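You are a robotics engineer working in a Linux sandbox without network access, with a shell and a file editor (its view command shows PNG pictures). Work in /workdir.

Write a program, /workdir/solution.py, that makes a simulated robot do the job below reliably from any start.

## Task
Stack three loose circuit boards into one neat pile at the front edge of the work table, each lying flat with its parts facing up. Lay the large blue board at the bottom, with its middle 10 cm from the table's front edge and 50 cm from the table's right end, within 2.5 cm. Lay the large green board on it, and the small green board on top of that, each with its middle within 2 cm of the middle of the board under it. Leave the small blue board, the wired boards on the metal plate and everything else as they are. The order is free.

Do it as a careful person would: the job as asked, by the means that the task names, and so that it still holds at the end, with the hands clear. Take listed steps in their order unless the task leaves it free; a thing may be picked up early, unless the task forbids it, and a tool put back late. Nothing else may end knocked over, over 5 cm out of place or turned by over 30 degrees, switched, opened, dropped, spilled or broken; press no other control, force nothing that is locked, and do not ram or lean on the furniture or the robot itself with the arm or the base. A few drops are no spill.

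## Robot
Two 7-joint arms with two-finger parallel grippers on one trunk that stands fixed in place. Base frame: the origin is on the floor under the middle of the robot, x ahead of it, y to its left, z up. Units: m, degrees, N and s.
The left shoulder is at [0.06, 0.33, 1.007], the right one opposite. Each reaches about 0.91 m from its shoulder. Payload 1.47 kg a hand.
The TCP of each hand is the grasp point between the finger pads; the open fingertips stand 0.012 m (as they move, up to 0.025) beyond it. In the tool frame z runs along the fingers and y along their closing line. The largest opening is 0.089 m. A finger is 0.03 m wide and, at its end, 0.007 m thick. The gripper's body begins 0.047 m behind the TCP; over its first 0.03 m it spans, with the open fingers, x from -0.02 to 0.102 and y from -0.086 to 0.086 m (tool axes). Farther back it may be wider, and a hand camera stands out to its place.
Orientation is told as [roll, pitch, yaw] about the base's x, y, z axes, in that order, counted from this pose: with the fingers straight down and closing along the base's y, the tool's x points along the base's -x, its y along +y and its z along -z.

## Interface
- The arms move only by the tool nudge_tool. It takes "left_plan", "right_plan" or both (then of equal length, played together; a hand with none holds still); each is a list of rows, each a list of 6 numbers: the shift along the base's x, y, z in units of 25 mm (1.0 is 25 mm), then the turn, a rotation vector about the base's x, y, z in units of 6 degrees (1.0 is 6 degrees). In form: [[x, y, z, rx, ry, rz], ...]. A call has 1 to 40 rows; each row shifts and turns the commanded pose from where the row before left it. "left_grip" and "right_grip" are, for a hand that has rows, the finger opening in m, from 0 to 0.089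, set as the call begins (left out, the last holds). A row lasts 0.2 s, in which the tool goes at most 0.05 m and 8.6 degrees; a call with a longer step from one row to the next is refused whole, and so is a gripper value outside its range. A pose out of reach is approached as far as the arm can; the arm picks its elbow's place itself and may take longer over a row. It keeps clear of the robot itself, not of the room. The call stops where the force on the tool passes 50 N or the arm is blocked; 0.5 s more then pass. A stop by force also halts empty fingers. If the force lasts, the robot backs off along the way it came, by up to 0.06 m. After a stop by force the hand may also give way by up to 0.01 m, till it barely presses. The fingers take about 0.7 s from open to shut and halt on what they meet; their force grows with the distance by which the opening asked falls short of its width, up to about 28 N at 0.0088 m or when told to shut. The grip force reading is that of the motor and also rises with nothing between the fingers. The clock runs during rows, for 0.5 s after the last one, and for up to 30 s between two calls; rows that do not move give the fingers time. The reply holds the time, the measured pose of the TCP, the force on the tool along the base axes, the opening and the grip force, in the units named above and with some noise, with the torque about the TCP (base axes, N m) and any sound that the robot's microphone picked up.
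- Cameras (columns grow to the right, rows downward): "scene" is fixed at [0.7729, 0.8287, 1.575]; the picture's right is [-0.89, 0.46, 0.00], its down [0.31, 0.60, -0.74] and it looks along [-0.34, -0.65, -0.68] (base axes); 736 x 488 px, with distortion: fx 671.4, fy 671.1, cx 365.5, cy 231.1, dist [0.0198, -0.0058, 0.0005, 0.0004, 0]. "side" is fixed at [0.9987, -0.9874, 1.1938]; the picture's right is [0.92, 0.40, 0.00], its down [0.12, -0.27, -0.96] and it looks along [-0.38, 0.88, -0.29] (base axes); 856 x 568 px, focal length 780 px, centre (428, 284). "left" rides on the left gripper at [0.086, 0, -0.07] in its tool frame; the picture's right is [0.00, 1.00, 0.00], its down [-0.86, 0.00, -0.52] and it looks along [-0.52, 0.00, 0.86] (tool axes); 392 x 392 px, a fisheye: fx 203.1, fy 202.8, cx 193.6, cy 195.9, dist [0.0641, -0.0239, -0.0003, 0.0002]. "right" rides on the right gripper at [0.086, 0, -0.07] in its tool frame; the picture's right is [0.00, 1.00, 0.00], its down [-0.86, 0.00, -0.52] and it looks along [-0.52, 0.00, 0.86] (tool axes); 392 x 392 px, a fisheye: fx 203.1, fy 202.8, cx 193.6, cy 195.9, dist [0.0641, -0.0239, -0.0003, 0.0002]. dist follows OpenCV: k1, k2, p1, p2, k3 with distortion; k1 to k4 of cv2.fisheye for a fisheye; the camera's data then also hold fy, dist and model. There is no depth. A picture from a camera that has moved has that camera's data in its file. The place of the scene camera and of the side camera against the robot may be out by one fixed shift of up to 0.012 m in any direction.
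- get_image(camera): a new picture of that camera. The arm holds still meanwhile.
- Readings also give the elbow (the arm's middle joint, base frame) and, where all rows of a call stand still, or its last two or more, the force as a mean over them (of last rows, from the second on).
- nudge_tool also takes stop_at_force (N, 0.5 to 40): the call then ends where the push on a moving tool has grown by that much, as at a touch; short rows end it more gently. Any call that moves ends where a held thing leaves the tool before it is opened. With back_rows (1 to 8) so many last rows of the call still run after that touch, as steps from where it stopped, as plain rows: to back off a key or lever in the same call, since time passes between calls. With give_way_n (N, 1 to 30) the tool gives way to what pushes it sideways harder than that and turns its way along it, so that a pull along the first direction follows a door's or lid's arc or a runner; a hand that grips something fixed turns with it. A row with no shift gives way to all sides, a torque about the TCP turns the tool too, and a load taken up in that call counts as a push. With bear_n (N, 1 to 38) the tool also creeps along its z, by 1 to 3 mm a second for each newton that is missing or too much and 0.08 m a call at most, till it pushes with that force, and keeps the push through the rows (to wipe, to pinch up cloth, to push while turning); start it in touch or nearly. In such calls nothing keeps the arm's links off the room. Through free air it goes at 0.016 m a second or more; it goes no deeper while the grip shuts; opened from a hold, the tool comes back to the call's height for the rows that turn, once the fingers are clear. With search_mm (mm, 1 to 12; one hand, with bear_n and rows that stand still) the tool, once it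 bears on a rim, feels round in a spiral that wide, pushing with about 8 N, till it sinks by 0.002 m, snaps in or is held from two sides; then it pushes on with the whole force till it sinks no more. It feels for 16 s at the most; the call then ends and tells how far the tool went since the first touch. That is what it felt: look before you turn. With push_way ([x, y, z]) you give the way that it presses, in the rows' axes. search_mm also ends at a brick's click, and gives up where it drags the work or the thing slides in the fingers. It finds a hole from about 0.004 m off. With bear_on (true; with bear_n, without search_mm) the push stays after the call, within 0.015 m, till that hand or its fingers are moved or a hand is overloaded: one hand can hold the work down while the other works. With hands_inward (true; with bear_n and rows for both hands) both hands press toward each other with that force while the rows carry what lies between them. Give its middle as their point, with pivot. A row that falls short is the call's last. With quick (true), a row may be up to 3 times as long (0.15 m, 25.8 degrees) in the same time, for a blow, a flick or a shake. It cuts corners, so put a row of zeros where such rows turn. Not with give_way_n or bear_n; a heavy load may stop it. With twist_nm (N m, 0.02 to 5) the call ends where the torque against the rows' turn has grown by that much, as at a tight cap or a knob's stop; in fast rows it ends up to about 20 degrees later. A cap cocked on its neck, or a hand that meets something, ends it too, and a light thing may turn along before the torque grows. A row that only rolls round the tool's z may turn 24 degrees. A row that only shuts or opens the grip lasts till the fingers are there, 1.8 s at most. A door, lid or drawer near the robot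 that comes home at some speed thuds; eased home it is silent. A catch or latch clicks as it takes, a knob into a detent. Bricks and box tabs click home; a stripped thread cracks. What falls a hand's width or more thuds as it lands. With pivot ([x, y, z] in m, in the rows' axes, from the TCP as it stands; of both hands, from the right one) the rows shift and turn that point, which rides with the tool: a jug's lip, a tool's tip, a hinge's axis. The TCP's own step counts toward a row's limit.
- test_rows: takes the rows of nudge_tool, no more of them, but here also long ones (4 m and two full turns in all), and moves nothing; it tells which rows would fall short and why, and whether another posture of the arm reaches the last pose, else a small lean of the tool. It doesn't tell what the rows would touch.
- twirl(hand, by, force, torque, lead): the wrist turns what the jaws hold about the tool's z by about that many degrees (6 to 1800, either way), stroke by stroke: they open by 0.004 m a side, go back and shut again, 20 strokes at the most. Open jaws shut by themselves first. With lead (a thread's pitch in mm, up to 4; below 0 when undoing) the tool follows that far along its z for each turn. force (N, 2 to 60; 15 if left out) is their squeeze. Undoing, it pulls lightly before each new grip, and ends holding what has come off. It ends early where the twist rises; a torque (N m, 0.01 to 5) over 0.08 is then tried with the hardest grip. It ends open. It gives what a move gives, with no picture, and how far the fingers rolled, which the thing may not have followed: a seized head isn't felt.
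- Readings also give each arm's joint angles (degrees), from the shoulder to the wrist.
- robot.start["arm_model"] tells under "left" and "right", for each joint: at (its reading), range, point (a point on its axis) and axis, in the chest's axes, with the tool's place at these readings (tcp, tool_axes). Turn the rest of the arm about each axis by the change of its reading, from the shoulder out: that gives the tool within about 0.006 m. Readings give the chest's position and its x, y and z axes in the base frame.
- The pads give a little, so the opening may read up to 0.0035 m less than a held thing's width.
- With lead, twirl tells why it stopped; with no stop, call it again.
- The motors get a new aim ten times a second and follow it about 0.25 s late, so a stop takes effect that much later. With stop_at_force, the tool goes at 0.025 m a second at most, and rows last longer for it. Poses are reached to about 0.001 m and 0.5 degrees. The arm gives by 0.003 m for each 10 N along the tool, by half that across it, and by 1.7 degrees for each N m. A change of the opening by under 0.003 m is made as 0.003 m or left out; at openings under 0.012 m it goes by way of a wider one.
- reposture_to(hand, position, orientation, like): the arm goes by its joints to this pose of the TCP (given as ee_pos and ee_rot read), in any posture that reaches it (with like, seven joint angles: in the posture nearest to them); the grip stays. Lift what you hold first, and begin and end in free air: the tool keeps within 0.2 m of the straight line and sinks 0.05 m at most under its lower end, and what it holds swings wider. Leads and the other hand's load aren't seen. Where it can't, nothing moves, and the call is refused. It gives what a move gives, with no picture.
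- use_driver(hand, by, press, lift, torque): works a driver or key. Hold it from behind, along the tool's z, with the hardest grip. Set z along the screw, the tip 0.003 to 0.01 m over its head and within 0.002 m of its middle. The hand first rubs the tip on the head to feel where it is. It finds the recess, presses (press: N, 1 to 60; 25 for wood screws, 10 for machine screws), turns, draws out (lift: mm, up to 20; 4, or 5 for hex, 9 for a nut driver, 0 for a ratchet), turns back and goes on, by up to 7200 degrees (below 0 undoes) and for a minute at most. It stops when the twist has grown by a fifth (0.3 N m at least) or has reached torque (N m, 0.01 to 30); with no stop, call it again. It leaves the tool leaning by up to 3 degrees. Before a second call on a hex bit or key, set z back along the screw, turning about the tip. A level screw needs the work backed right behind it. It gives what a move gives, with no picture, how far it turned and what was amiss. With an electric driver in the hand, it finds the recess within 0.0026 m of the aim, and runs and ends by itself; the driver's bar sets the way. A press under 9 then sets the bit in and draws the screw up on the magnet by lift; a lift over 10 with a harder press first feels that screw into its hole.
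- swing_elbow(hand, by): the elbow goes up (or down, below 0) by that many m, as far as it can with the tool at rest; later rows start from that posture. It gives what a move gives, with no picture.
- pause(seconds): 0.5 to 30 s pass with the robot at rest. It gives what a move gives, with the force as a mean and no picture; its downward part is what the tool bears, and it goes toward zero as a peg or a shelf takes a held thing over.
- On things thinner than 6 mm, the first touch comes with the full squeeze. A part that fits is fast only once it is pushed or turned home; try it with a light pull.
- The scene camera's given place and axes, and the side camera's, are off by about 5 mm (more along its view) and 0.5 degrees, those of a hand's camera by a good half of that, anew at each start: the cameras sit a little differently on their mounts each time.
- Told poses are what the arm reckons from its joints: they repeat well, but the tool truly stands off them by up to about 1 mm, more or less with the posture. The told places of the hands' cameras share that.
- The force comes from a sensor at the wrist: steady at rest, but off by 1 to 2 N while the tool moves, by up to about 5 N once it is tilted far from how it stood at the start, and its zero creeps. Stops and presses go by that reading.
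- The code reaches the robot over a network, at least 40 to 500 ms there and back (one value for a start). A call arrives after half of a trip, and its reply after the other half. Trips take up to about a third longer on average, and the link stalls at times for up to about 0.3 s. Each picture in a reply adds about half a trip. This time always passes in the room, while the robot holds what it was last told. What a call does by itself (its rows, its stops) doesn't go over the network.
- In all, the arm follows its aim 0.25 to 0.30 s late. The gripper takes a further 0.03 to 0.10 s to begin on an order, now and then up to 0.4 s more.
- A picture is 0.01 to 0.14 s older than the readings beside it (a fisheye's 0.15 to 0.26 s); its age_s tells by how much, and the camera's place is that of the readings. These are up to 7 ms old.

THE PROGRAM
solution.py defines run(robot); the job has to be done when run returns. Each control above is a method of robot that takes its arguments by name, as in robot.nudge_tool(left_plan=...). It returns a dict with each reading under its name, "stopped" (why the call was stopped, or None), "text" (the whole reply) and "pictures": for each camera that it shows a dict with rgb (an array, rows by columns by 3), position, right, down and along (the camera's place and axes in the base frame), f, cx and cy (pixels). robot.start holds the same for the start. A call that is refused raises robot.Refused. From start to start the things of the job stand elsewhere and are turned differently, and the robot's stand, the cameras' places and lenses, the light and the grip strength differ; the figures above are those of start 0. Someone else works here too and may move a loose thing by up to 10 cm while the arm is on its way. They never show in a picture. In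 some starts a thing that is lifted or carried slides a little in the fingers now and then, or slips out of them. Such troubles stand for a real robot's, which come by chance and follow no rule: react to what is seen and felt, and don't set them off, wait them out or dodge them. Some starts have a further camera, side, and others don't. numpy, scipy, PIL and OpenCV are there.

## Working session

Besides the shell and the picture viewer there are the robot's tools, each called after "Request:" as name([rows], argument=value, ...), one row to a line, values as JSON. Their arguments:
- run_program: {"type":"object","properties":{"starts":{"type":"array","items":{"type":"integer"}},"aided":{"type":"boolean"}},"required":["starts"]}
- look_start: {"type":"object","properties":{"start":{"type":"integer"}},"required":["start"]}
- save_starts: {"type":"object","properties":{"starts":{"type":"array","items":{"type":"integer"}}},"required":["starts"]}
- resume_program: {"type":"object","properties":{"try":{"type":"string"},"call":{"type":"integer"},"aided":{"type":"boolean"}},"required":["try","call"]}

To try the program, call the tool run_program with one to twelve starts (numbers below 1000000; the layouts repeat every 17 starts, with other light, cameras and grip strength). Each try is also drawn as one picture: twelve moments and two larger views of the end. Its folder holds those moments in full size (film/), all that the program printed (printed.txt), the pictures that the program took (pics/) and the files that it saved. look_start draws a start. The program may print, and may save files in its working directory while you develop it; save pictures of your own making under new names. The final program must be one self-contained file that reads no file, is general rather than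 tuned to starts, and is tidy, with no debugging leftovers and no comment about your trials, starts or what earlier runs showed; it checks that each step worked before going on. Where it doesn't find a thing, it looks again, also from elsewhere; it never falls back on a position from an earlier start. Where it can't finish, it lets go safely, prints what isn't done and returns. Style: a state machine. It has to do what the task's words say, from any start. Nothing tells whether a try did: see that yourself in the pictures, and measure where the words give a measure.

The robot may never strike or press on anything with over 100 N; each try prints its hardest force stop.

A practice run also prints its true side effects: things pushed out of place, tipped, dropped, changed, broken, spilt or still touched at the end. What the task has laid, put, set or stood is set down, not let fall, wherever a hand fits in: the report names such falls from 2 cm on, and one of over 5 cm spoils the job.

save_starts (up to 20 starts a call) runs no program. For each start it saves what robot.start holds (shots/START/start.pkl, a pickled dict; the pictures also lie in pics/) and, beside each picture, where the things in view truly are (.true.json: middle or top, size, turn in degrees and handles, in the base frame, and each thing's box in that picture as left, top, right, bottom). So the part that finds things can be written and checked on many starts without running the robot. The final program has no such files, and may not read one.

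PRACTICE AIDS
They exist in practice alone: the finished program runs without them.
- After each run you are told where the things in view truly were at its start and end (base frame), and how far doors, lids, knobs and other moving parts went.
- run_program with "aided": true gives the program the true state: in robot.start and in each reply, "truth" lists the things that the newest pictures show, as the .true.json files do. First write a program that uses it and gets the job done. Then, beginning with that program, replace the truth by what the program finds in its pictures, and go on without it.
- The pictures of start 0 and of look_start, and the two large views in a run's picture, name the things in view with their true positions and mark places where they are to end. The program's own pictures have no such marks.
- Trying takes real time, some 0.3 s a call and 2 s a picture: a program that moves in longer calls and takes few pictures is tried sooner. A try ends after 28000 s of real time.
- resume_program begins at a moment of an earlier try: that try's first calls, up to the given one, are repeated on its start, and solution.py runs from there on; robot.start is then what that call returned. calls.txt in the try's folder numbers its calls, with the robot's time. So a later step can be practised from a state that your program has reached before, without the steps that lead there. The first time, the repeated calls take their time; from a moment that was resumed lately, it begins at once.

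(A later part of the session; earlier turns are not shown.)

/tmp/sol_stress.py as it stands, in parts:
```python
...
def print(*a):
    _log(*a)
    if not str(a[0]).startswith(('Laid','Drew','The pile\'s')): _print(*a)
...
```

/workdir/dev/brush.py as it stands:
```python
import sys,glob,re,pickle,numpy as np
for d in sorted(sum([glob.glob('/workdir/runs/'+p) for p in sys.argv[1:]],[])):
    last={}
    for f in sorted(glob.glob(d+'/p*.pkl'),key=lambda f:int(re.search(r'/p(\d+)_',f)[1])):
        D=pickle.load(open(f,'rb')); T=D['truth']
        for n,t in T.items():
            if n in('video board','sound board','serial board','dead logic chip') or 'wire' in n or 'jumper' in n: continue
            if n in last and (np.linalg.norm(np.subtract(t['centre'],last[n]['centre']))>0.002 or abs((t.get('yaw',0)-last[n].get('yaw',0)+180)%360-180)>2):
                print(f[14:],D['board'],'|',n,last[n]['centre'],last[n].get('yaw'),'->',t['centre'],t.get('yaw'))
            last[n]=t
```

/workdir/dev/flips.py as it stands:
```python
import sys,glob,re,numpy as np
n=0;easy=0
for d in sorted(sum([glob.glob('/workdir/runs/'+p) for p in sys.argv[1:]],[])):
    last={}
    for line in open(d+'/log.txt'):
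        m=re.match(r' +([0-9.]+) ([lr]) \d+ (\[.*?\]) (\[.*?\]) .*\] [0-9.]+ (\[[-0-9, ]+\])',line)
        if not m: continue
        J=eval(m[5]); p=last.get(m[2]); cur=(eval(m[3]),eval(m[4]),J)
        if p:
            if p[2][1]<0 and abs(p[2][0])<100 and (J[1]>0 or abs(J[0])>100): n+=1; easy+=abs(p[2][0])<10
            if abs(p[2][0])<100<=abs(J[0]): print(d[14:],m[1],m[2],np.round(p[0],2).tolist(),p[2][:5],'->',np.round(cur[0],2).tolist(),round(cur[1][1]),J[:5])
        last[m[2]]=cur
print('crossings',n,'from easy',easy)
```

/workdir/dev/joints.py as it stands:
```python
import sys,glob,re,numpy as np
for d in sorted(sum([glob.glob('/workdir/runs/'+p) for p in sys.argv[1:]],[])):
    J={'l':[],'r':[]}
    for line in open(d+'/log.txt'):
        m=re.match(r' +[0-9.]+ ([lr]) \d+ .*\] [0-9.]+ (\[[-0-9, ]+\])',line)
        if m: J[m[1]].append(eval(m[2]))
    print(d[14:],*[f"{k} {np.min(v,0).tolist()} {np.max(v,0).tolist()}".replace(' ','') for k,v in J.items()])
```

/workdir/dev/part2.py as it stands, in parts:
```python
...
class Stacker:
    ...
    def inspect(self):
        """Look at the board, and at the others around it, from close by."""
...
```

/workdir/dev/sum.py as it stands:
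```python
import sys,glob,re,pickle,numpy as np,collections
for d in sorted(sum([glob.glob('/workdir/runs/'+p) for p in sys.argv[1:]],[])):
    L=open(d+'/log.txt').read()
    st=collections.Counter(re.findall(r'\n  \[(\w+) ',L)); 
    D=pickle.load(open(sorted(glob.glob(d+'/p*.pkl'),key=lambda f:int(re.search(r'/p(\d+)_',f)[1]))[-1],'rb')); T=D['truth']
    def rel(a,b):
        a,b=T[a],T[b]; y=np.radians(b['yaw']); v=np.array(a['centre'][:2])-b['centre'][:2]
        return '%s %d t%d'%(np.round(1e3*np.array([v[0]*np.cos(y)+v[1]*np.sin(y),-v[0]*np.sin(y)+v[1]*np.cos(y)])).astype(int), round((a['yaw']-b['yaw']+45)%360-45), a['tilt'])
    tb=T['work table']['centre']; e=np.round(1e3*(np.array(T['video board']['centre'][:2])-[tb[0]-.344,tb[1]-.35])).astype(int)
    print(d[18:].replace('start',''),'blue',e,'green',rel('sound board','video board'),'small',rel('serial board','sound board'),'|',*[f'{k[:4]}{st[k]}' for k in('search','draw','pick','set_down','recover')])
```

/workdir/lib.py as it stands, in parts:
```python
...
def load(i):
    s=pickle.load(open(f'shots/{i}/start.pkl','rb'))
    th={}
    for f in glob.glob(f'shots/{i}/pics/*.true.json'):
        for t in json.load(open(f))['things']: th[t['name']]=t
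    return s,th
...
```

Request:
run_program(starts=[155,153,157,159,160,161,162,163,164,165], aided=true)

```text
start 155: the program ran to its end; ended at 300 s after 179 calls; force stops 0; side effects: none; picture: runs/018_start155/film.png
truly, at the start (base frame, m): video board middle [0.734, 0.193, 0.767], turned -150.0 degrees; work table middle [1.044, 0.3, 0.38], turned -90.0 degrees; sound board middle [0.78, -0.267, 0.767], turned -17.0 degrees; serial board middle [0.865, -0.059, 0.764], turned 78.0 degrees
truly, at the end (base frame, m): video board middle [0.701, -0.055, 0.767], turned 0.0 degrees; work table middle [1.044, 0.3, 0.38], turned -90.0 degrees; sound board middle [0.701, -0.052, 0.779], turned 0.0 degrees; serial board middle [0.704, -0.055, 0.786], turned 90.0 degrees
CARRY, large blue board: it is not in the fingers
PICK, large green board: it is no longer where it was
The three boards are stacked.

start 153: the program ran to its end; ended at 262 s after 133 calls; force stops 0; side effects: none; picture: runs/018_start153/film.png
truly, at the start (base frame, m): video board middle [0.716, 0.29, 0.767], turned 121.0 degrees; work table middle [0.994, 0.4, 0.38], turned -90.0 degrees; sound board middle [0.722, -0.168, 0.767], turned -107.0 degrees; serial board middle [0.8, -0.02, 0.764], turned -80.0 degrees; flux brush middle [0.818, -0.16, 0.766], turned -90.0 degrees; dead logic chip middle [0.845, -0.27, 0.768], turned -95.0 degrees; dead logic chip middle [0.847, -0.29, 0.768], turned -89.0 degrees; scrap tray middle [0.845, -0.29, 0.77], turned -90.0 degrees; dead logic chip middle [0.849, -0.31, 0.768], turned -83.0 degrees; glass dish middle [0.86, -0.39, 0.772], turned -90.0 degrees; adapter board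 middle [0.93, -0.33, 0.765], turned -82.0 degrees; iron cord middle [0.999, -0.189, 0.768]; soldering iron middle [1.05, -0.25, 0.803], turned -90.0 degrees
truly, at the end (base frame, m): video board middle [0.65, 0.048, 0.767], turned 0.0 degrees; work table middle [0.994, 0.4, 0.38], turned -90.0 degrees; sound board middle [0.651, 0.049, 0.779], turned -180.0 degrees; serial board middle [0.648, 0.056, 0.786], turned -89.0 degrees
The three boards are stacked.

start 157: the program ran to its end; ended at 211 s after 121 calls; force stops 0; side effects: none; picture: runs/018_start157/film.png
truly, at the start (base frame, m): video board middle [0.668, 0.185, 0.767], turned -113.0 degrees; work table middle [0.944, 0.3, 0.38], turned -90.0 degrees; sound board middle [0.659, -0.303, 0.767], turned 7.0 degrees; serial board middle [0.75, -0.101, 0.764], turned 72.0 degrees; debug probe middle [0.778, 0.046, 0.764], turned -90.0 degrees; orange jumper wire middle [0.859, 0.2, 0.849]; cream debug wire middle [0.836, 0.131, 0.782]; green debug wire middle [0.84, 0.128, 0.785]; blue debug wire middle [0.839, 0.13, 0.78]; purple debug wire middle [0.842, 0.127, 0.778]; long white jumper wire middle [0.877, 0.231, 0.864]; pink jumper wire middle [0.879, 0.227, 0.859]; black jumper cap middle [0.896, 0.19, 0.888], turned -90.0 degrees; black jumper cap middle [0.896, 0.205, 0.888], turned -90.0 degrees; small logic chip middle [0.904, 0.192, 0.886], turned -90.0 degrees; long white wire connector middle [0.92, 0.235, 0.892], turned -90.0 degrees
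truly, at the end (base frame, m): video board middle [0.601, -0.051, 0.767], turned 180.0 degrees; work table middle [0.944, 0.3, 0.38], turned -90.0 degrees; sound board middle [0.603, -0.05, 0.779], turned 0.0 degrees; serial board middle [0.606, -0.053, 0.786], turned 91.0 degrees; flux brush middle [0.768, -0.26, 0.766], turned -90.0 degrees; scrap tray middle [0.795, -0.39, 0.77], turned -90.0 degrees; dead logic chip middle [0.797, -0.39, 0.768], turned -89.0 degrees; dead logic chip middle [0.799, -0.41, 0.768], turned -83.0 degrees; glass dish middle [0.81, -0.49, 0.772], turned -90.0 degrees
PICK, large blue board: it is no longer where it was
The three boards are stacked.

start 159: the program ran to its end; ended at 273 s after 135 calls; force stops 0; side effects: none; picture: runs/018_start159/film.png
truly, at the start (base frame, m): video board middle [0.748, 0.203, 0.767], turned 163.0 degrees; work table middle [0.994, 0.35, 0.38], turned -90.0 degrees; sound board middle [0.726, -0.301, 0.767], turned 51.0 degrees; serial board middle [0.806, -0.062, 0.764], turned -129.0 degrees; orange jumper wire middle [0.909, 0.25, 0.849]; debug probe middle [0.828, 0.096, 0.764], turned -90.0 degrees; long white jumper wire middle [0.927, 0.281, 0.864]; cream debug wire middle [0.886, 0.181, 0.782]; pink jumper wire middle [0.929, 0.277, 0.859]; green debug wire middle [0.89, 0.178, 0.785]; blue debug wire middle [0.889, 0.18, 0.78]; purple debug wire middle [0.892, 0.177, 0.778]; small logic chip middle [0.954, 0.242, 0.886], turned -90.0 degrees; flux brush middle [0.818, -0.21, 0.766], turned -90.0 degrees; yellow jumper wire middle [0.991, 0.3, 0.942]; red jumper wire middle [0.994, 0.244, 0.916]
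truly, at the end (base frame, m): video board middle [0.649, 0.0, 0.767], turned -180.0 degrees; work table middle [0.994, 0.35, 0.38], turned -90.0 degrees; sound board middle [0.65, 0.0, 0.779], turned -180.0 degrees; serial board middle [0.647, 0.006, 0.786], turned -89.0 degrees
PICK, large green board: it is no longer where it was
The three boards are stacked.

start 160: the program ran to its end; ended at 208 s after 124 calls; force stops 0; side effects: none; picture: runs/018_start160/film.png
truly, at the start (base frame, m): video board middle [0.636, 0.182, 0.767], turned 44.0 degrees; work table middle [0.944, 0.3, 0.38], turned -90.0 degrees; sound board middle [0.649, -0.293, 0.767], turned -48.0 degrees; serial board middle [0.751, -0.04, 0.764], turned 35.0 degrees; flux brush middle [0.768, -0.26, 0.766], turned -90.0 degrees; scrap tray middle [0.795, -0.39, 0.77], turned -90.0 degrees; dead logic chip middle [0.797, -0.39, 0.768], turned -89.0 degrees; dead logic chip middle [0.799, -0.41, 0.768], turned -83.0 degrees; glass dish middle [0.81, -0.49, 0.772], turned -90.0 degrees; lamp shade middle [0.814, 0.682, 1.209], turned to 0.0 degrees (shut 0.0, open 40.0); adapter board middle [0.88, -0.43, 0.765], turned -82.0 degrees
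truly, at the end (base frame, m): video board middle [0.6, -0.051, 0.767], turned 0.0 degrees; work table middle [0.944, 0.3, 0.38], turned -90.0 degrees; sound board middle [0.6, -0.051, 0.779], turned 1.0 degrees; serial board middle [0.604, -0.057, 0.786], turned 90.0 degrees; flux brush middle [0.768, -0.26, 0.766], turned -90.0 degrees; scrap tray middle [0.795, -0.39, 0.77], turned -90.0 degrees; dead logic chip middle [0.797, -0.39, 0.768], turned -89.0 degrees; dead logic chip middle [0.799, -0.41, 0.768], turned -83.0 degrees; glass dish middle [0.81, -0.49, 0.772], turned -90.0 degrees
truly, parts that move: lamp shade turns from 0 (shut) to 40 (open) degrees: 0 at the start, 0 to 0 on the way, 0 at the end
The three boards are stacked.

start 161: the program ran to its end; ended at 264 s after 141 calls; force stops 0; side effects: none; picture: runs/018_start161/film.png
truly, at the start (base frame, m): video board middle [0.683, 0.219, 0.767], turned -31.0 degrees; work table middle [0.994, 0.35, 0.38], turned -90.0 degrees; sound board middle [0.684, -0.215, 0.767], turned 125.0 degrees; serial board middle [0.819, -0.044, 0.764], turned 103.0 degrees; flux brush middle [0.818, -0.21, 0.766], turned -90.0 degrees; dead logic chip middle [0.847, -0.34, 0.768], turned -89.0 degrees; scrap tray middle [0.845, -0.34, 0.77], turned -90.0 degrees; dead logic chip middle [0.849, -0.36, 0.768], turned -83.0 degrees; glass dish middle [0.86, -0.44, 0.772], turned -90.0 degrees; adapter board middle [0.93, -0.38, 0.765], turned -82.0 degrees
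truly, at the end (base frame, m): video board middle [0.649, 0.0, 0.767], turned 0.0 degrees; work table middle [0.994, 0.35, 0.38], turned -90.0 degrees; sound board middle [0.651, -0.003, 0.779], turned -180.0 degrees; serial board middle [0.645, -0.005, 0.786], turned 89.0 degrees
PICK, large blue board: it is no longer where it was
The three boards are stacked.

start 162: the program ran to its end; ended at 256 s after 129 calls; force stops 0; side effects: none; picture: runs/018_start162/film.png
truly, at the start (base frame, m): video board middle [0.689, 0.232, 0.767], turned 86.0 degrees; work table middle [0.994, 0.35, 0.38], turned -90.0 degrees; sound board middle [0.669, -0.264, 0.767], turned 99.0 degrees; serial board middle [0.8, -0.07, 0.764], turned -80.0 degrees
truly, at the end (base frame, m): video board middle [0.651, 0.002, 0.767], turned 0.0 degrees; work table middle [0.994, 0.35, 0.38], turned -90.0 degrees; sound board middle [0.651, -0.001, 0.779], turned 179.0 degrees; serial board middle [0.647, 0.003, 0.786], turned -91.0 degrees
The three boards are stacked.

start 163: the program ran to its end; ended at 259 s after 141 calls; force stops 0; side effects: none; picture: runs/018_start163/film.png
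truly, at the start (base frame, m): video board middle [0.719, 0.242, 0.767], turned 147.0 degrees; work table middle [0.994, 0.4, 0.38], turned -90.0 degrees; sound board middle [0.666, -0.173, 0.767], turned 167.0 degrees; serial board middle [0.8, -0.02, 0.764], turned -80.0 degrees; flux brush middle [0.818, -0.16, 0.766], turned -90.0 degrees
truly, at the end (base frame, m): video board middle [0.653, 0.051, 0.767], turned 1.0 degrees; work table middle [0.994, 0.4, 0.38], turned -90.0 degrees; sound board middle [0.653, 0.049, 0.779], turned -179.0 degrees; serial board middle [0.652, 0.056, 0.786], turned -90.0 degrees
PICK, large blue board: it is no longer where it was
The three boards are stacked.

start 164: the program ran to its end; ended at 230 s after 131 calls; force stops 0; side effects: none; picture: runs/018_start164/film.png
truly, at the start (base frame, m): video board middle [0.726, 0.264, 0.767], turned -35.0 degrees; work table middle [0.994, 0.4, 0.38], turned -90.0 degrees; sound board middle [0.715, -0.24, 0.767], turned 26.0 degrees; serial board middle [0.8, -0.02, 0.764], turned -80.0 degrees; flux brush middle [0.818, -0.16, 0.766], turned -90.0 degrees; lamp shade middle [0.864, 0.782, 1.209], turned to 0.0 degrees (shut 0.0, open 40.0); dead logic chip middle [0.845, -0.27, 0.768], turned -95.0 degrees; scrap tray middle [0.845, -0.29, 0.77], turned -90.0 degrees; dead logic chip middle [0.847, -0.29, 0.768], turned -89.0 degrees; dead logic chip middle [0.849, -0.31, 0.768], turned -83.0 degrees
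truly, at the end (base frame, m): video board middle [0.65, 0.049, 0.767], turned 0.0 degrees; work table middle [0.994, 0.4, 0.38], turned -90.0 degrees; sound board middle [0.652, 0.049, 0.779], turned 0.0 degrees; serial board middle [0.655, 0.054, 0.785], turned -90.0 degrees
truly, parts that move: lamp shade turns from 0 (shut) to 40 (open) degrees: 0 at the start, 0 to 0 on the way, 0 at the end
The three boards are stacked.

start 165: the program ran to its end; ended at 280 s after 137 calls; force stops 0; side effects: none; picture: runs/018_start165/film.png
truly, at the start (base frame, m): video board middle [0.734, 0.225, 0.767], turned 72.0 degrees; work table middle [1.044, 0.35, 0.38], turned -90.0 degrees; sound board middle [0.739, -0.212, 0.767], turned 151.0 degrees; serial board middle [0.867, -0.046, 0.764], turned -174.0 degrees; flux brush middle [0.868, -0.21, 0.766], turned -90.0 degrees; debug probe middle [0.878, 0.096, 0.764], turned -90.0 degrees; orange jumper wire middle [0.959, 0.25, 0.849]; cream debug wire middle [0.936, 0.181, 0.782]; scrap tray middle [0.895, -0.34, 0.77], turned -90.0 degrees; dead logic chip middle [0.897, -0.34, 0.768], turned -89.0 degrees; green debug wire middle [0.94, 0.178, 0.785]; blue debug wire middle [0.939, 0.179, 0.78]; purple debug wire middle [0.942, 0.177, 0.778]; dead logic chip middle [0.899, -0.36, 0.768], turned -83.0 degrees; long white jumper wire middle [0.977, 0.281, 0.864]; pink jumper wire middle [0.979, 0.277, 0.859]
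truly, at the end (base frame, m): video board middle [0.699, -0.001, 0.767], turned 0.0 degrees; work table middle [1.044, 0.35, 0.38], turned -90.0 degrees; sound board middle [0.698, -0.003, 0.779], turned 180.0 degrees; serial board middle [0.698, -0.001, 0.786], turned 180.0 degrees
truly, parts that move: voltage dial turns from 0 (shut) to 270 (open) degrees: 0 at the start, 0 to 0 on the way, 0 at the end
The three boards are stacked.
```

```bash
cd /workdir && python dev/sum.py '018*' '017*' '016*'; python dev/brush.py '017*' '018*'; python dev/flips.py '018*' | cut -c1-150; python dev/joints.py '018*' | cut -c1-170; awk 'length>120 {print FILENAME": "FNR": "length}' dev/part1.py dev/part2.py
```

```text
141 blue [-1 -4] green [1 0] 0 t0 small [ 4 -1] 270 t0 | sear0 draw3 pick7 set_7 reco2
145 blue [ 0 -2] green [0 1] 180 t0 small [ 2 -5] 89 t0 | sear0 draw2 pick8 set_7 reco2
149 blue [-2  0] green [-1 -1] -2 t0 small [ 2 -6] 90 t0 | sear0 draw3 pick15 set_7 reco10
150 blue [ 0 -3] green [-2  1] 180 t0 small [2 0] 270 t0 | sear0 draw2 pick14 set_6 reco9
151 blue [-2 -1] green [ 0 -1] 180 t0 small [4 0] 269 t0 | sear0 draw2 pick9 set_9 reco1
154 blue [1 0] green [-1  0] 0 t0 small [ 0 -3] 0 t0 | sear0 draw3 pick14 set_7 reco8
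149 blue [0 2] green [0 1] 0 t0 small [ 4 -3] 180 t0 | sear0 draw1 pick7 set_5 reco2
151 blue [-2  1] green [0 0] 0 t0 small [ 0 -2] -1 t0 | sear0 draw1 pick6 set_5 reco1
152 blue [ 3 -1] green [0 2] 1 t0 small [ 5 -6] 89 t0 | sear2 draw2 pick3 set_3 reco1
155 blue [ 4 -1] green [-1 -7] 179 t0 small [12 -3] 181 t3 | sear2 draw3 pick30 set_3 reco27
156 blue [ 2 -4] green [ 2 -1] -1 t0 small [ 7 -2] 181 t0 | sear3 draw1 pick7 set_3 reco4
158 blue [-4 -1] green [-1  2] 0 t0 small [3 1] 270 t0 | sear2 draw1 pick4 set_3 reco1
153 blue [ 0 -2] green [1 1] 180 t0 small [ 3 -7] 91 t0 | sear0 draw2 pick3 set_3 reco0
155 blue [ 1 -5] green [0 3] 0 t0 small [ 3 -3] 90 t0 | sear0 draw3 pick5 set_3 reco2
157 blue [ 1 -1] green [-2 -1] 180 t0 small [ 3 -3] 91 t0 | sear0 draw1 pick4 set_3 reco1
159 blue [-1  0] green [-1  0] 0 t0 small [ 3 -6] 91 t0 | sear0 draw2 pick4 set_3 reco1
160 blue [ 0 -1] green [0 0] 1 t0 small [ 4 -6] 89 t0 | sear0 draw1 pick3 set_3 reco0
161 blue [-1  0] green [ 2 -3] 180 t0 small [6 2] 269 t2 | sear0 draw2 pick4 set_3 reco1
162 blue [1 2] green [ 0 -3] 179 t0 small [ 4 -4] 90 t0 | sear0 draw2 pick3 set_3 reco0
163 blue [3 1] green [ 0 -2] 180 t0 small [ 1 -7] 89 t0 | sear0 draw2 pick4 set_3 reco1
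164 blue [ 0 -1] green [2 0] 0 t0 small [3 5] 270 t5 | sear0 draw2 pick3 set_3 reco0
165 blue [-1 -1] green [-1 -2] 180 t0 small [ 0 -2] 0 t0 | sear0 draw2 pick3 set_3 reco0
crossings 62 from easy 30
018_start153 l[-40,-19,-13,64,-26,3,-77][23,53,37,132,9,66,92] r[-48,-20,-31,44,-9,-9,-85][54,64,34,131,26,75,110]
018_start155 l[-5,-19,-26,44,-14,-14,-88][38,64,14,131,17,77,118] r[-4,-28,-50,41,-22,-11,-86][48,74,12,131,32,78,104]
018_start157 l[-36,-19,-6,49,-28,0,-77][25,62,39,144,8,73,93] r[-4,-22,-37,43,-14,-10,-89][52,65,4,143,21,75,111]
018_start159 l[-23,-26,-46,74,-21,7,-80][43,48,26,131,5,69,120] r[-4,-21,-37,47,-13,-6,-88][40,64,6,131,25,74,80]
018_start160 l[-32,-18,-6,87,-23,0,-79][21,43,39,144,7,66,93] r[-4,-23,-42,47,-16,-12,-89][36,63,12,145,12,74,85]
018_start161 l[-36,-18,-5,82,-35,1,-103][10,49,45,143,5,66,90] r[-136,-19,-28,46,-21,-10,-88][37,63,132,136,17,74,84]
018_start162 l[-27,-18,-6,82,-32,3,-81][10,50,38,134,5,66,89] r[-4,-22,-38,49,-14,-9,-88][37,62,6,139,14,72,84]
018_start163 l[-39,-19,-15,76,-29,2,-75][23,48,40,138,10,66,92] r[-8,-21,-36,46,-18,-9,-92][43,62,21,140,21,74,80]
018_start164 l[-46,-20,-17,82,-35,4,-72][40,45,46,131,14,67,109] r[-4,-21,-36,46,-13,-9,-88][55,63,6,133,30,74,114]
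018_start165 l[-24,-28,-50,65,-28,5,-80][48,57,31,131,4,70,87] r[-132,-19,-27,46,-22,-13,-86][40,75,130,131,24,75,110]
dev/part1.py: 354: 123
dev/part1.py: 382: 132
dev/part1.py: 387: 129
dev/part2.py: 23: 129
dev/part2.py: 344: 124
dev/part2.py: 354: 121
```

View /workdir/runs/018_start164/film.png

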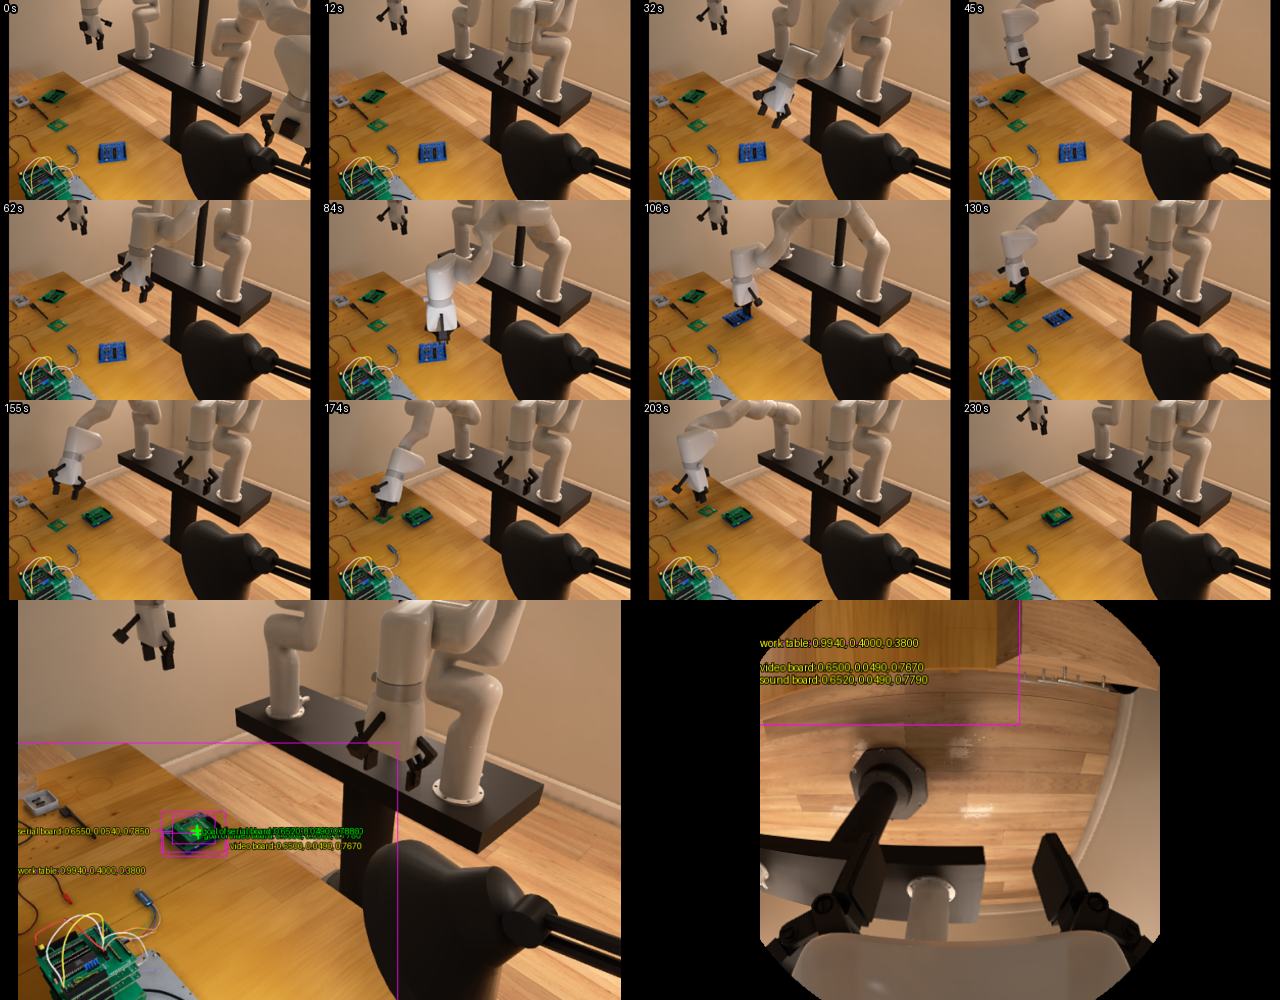

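```bash
cd /workdir && cat > dev/seatplot.py <<'E'
import sys,glob,re,pickle,numpy as np,cv2
pts=set()
for d in sorted(glob.glob('/workdir/runs/0*')):
    for f in glob.glob(d+'/p*inspect.pkl'):
        T=pickle.load(open(f,'rb'))['truth']
        if not all(k in T for k in('serial board','sound board')): continue
        a,b=T['serial board'],T['sound board']; y=np.radians(b['yaw']); v=np.array(a['centre'][:2])-b['centre'][:2]
        v=1e3*np.array([v[0]*np.cos(y)+v[1]*np.sin(y),-v[0]*np.sin(y)+v[1]*np.cos(y)])
        if np.linalg.norm(v)<18 and a['centre'][2]>0.78 and b['tilt']<2: pts.add((round((a['yaw']-b['yaw']+45)%360-45),round(v[0],1),round(v[1],1),a['tilt']))
for t in(0,90,180,270):
    print(t,' '.join(f'({x:.0f},{y:.0f})'+(f'T{k}' if k>1 else '') for r,x,y,k in sorted(pts,key=lambda p:p[2]) if abs(r-t)<=45))
E
python dev/seatplot.py
```

```text
0 (0,-3) (4,-3) (0,-2) (0,-2) (-1,-2) (2,-2) (3,-2) (-2,-2) (4,-1) (6,5)T4 (-2,5)T4
90 (4,-17)T10 (0,-17)T10 (-1,-17)T10 (-1,-16)T10 (0,-16)T10 (6,-15)T2 (-3,-14)T10 (0,-13)T3 (3,-7) (1,-7) (1,-7) (4,-6) (9,-6)T4 (5,-6) (3,-6) (3,-6) (2,-6) (4,-5) (2,-5) (1,-4) (4,-4) (0,-4) (6,-4) (3,-4) (4,-4) (4,-3) (6,-3) (3,-3) (10,-3) (3,-3) (4,-2) (8,-2)T2 (5,-2) (4,-2) (2,-2) (3,-2) (6,-2) (4,-1) (4,-1) (2,-1) (4,-0) (5,-0) (6,-0) (4,-0) (4,-0) (2,-0)T5 (0,-0)T5 (6,0) (5,1) (6,1) (6,1) (5,1) (4,1) (2,1)T5 (4,1)T5 (6,2) (5,2)T5 (4,3)T5 (6,4)T5 (6,7)T5 (-2,14)T5
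180 (-2,-4) (12,-3)T3 (2,-3) (-4,-3) (4,-3) (8,-2) (7,-2) (3,-1) (6,-1) (3,-1) (2,-1) (1,-1) (2,-1) (4,0) (7,2) (7,3)T5 (-10,9)T3
270 (-2,-7)T4 (1,-7)T2 (-4,-6)T4 (3,-4) (4,-4) (4,-3) (7,-3)T4 (2,-2) (4,-2) (2,-2) (2,-2) (3,-1) (0,-1) (1,-1) (4,-1) (2,0) (4,0) (3,1) (6,2)T2 (6,4)T5 (3,5)T5
```

```bash
cd /workdir && python dev/sum.py '011*' '014*' '015*' | sed -E 's/blue.*small/small/; s/\|.*//' | paste - - - ; python dev/t_close.py '018*' 2>&1 | tail -12
```

```text
104 small [ 4 -2] 90 t0 	125 small [ 4 -2] 89 t0 	126 small [4 1] 91 t5 
127 small [ 4 -4] 270 t0 	128 small [ 2 -2] 89 t0 	129 small [0 0] 89 t5 
131 small [ 3 -2] 0 t0 	133 small [ 7 -3] 269 t4 	126 small [2 1] 89 t5 
130 small [ 1 -1] 270 t0 	132 small [ 2 -1] 180 t0 	134 small [ 3 -1] 181 t0 
135 small [2 0] 89 t5 	136 small [ 1 -4] 89 t1 	137 small [ 4 -3] 0 t0 
138 small [4 3] 86 t5 	140 small [ 4 -5] 89 t0 	141 small [125 108] 292 t0 
142 small [ 0 -1] 271 t0 	143 small [ 4 -4] 90 t0 	145 small [-102 -116] 155 t0 
146 small [ 3 -6] 90 t0 	149 small [-10   1] 184 t0 	150 small [ 4 13] -9 t0 
ser high insp    n  9 xy 0.9  2.7 z  -4.7 -1.8 -0.6 dtilt  -2.0 0.0 1.9 yaw 0.7 time 0.6
ser table insp   n 28 xy 1.1  3.0 z -10.2 -4.2 -1.9 dtilt   0.0 0.6 1.2 yaw 0.7 time 0.8
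ser tilted insp  n  1 xy 0.4  0.4 z  -0.5 -0.5 -0.5 dtilt  -5.0 -5.0 -5.0 yaw 0.7 time 0.8
sou high insp    n 10 xy 0.9  2.3 z  -2.8 -1.9 -1.2 dtilt   0.0 0.0 1.2 yaw 0.7 time 1.1
sou table cali   n 40 xy 2.4  5.5 z  -6.9 -2.7  1.9 dtilt   0.0 0.0 1.6 yaw 0.6 time 1.0
sou table insp   n 13 xy 1.3  2.9 z  -4.9 -3.5 -2.0 dtilt   0.0 0.0 1.2 yaw 0.5 time 1.0
vid table cali   n 40 xy 3.3  7.2 z -10.6 -1.3  1.8 dtilt   0.0 0.2 0.7 yaw 0.7 time 1.0
vid table insp   n 28 xy 1.2  2.1 z  -4.8 -2.4  0.4 dtilt   0.0 0.0 1.1 yaw 1.1 time 1.0
```

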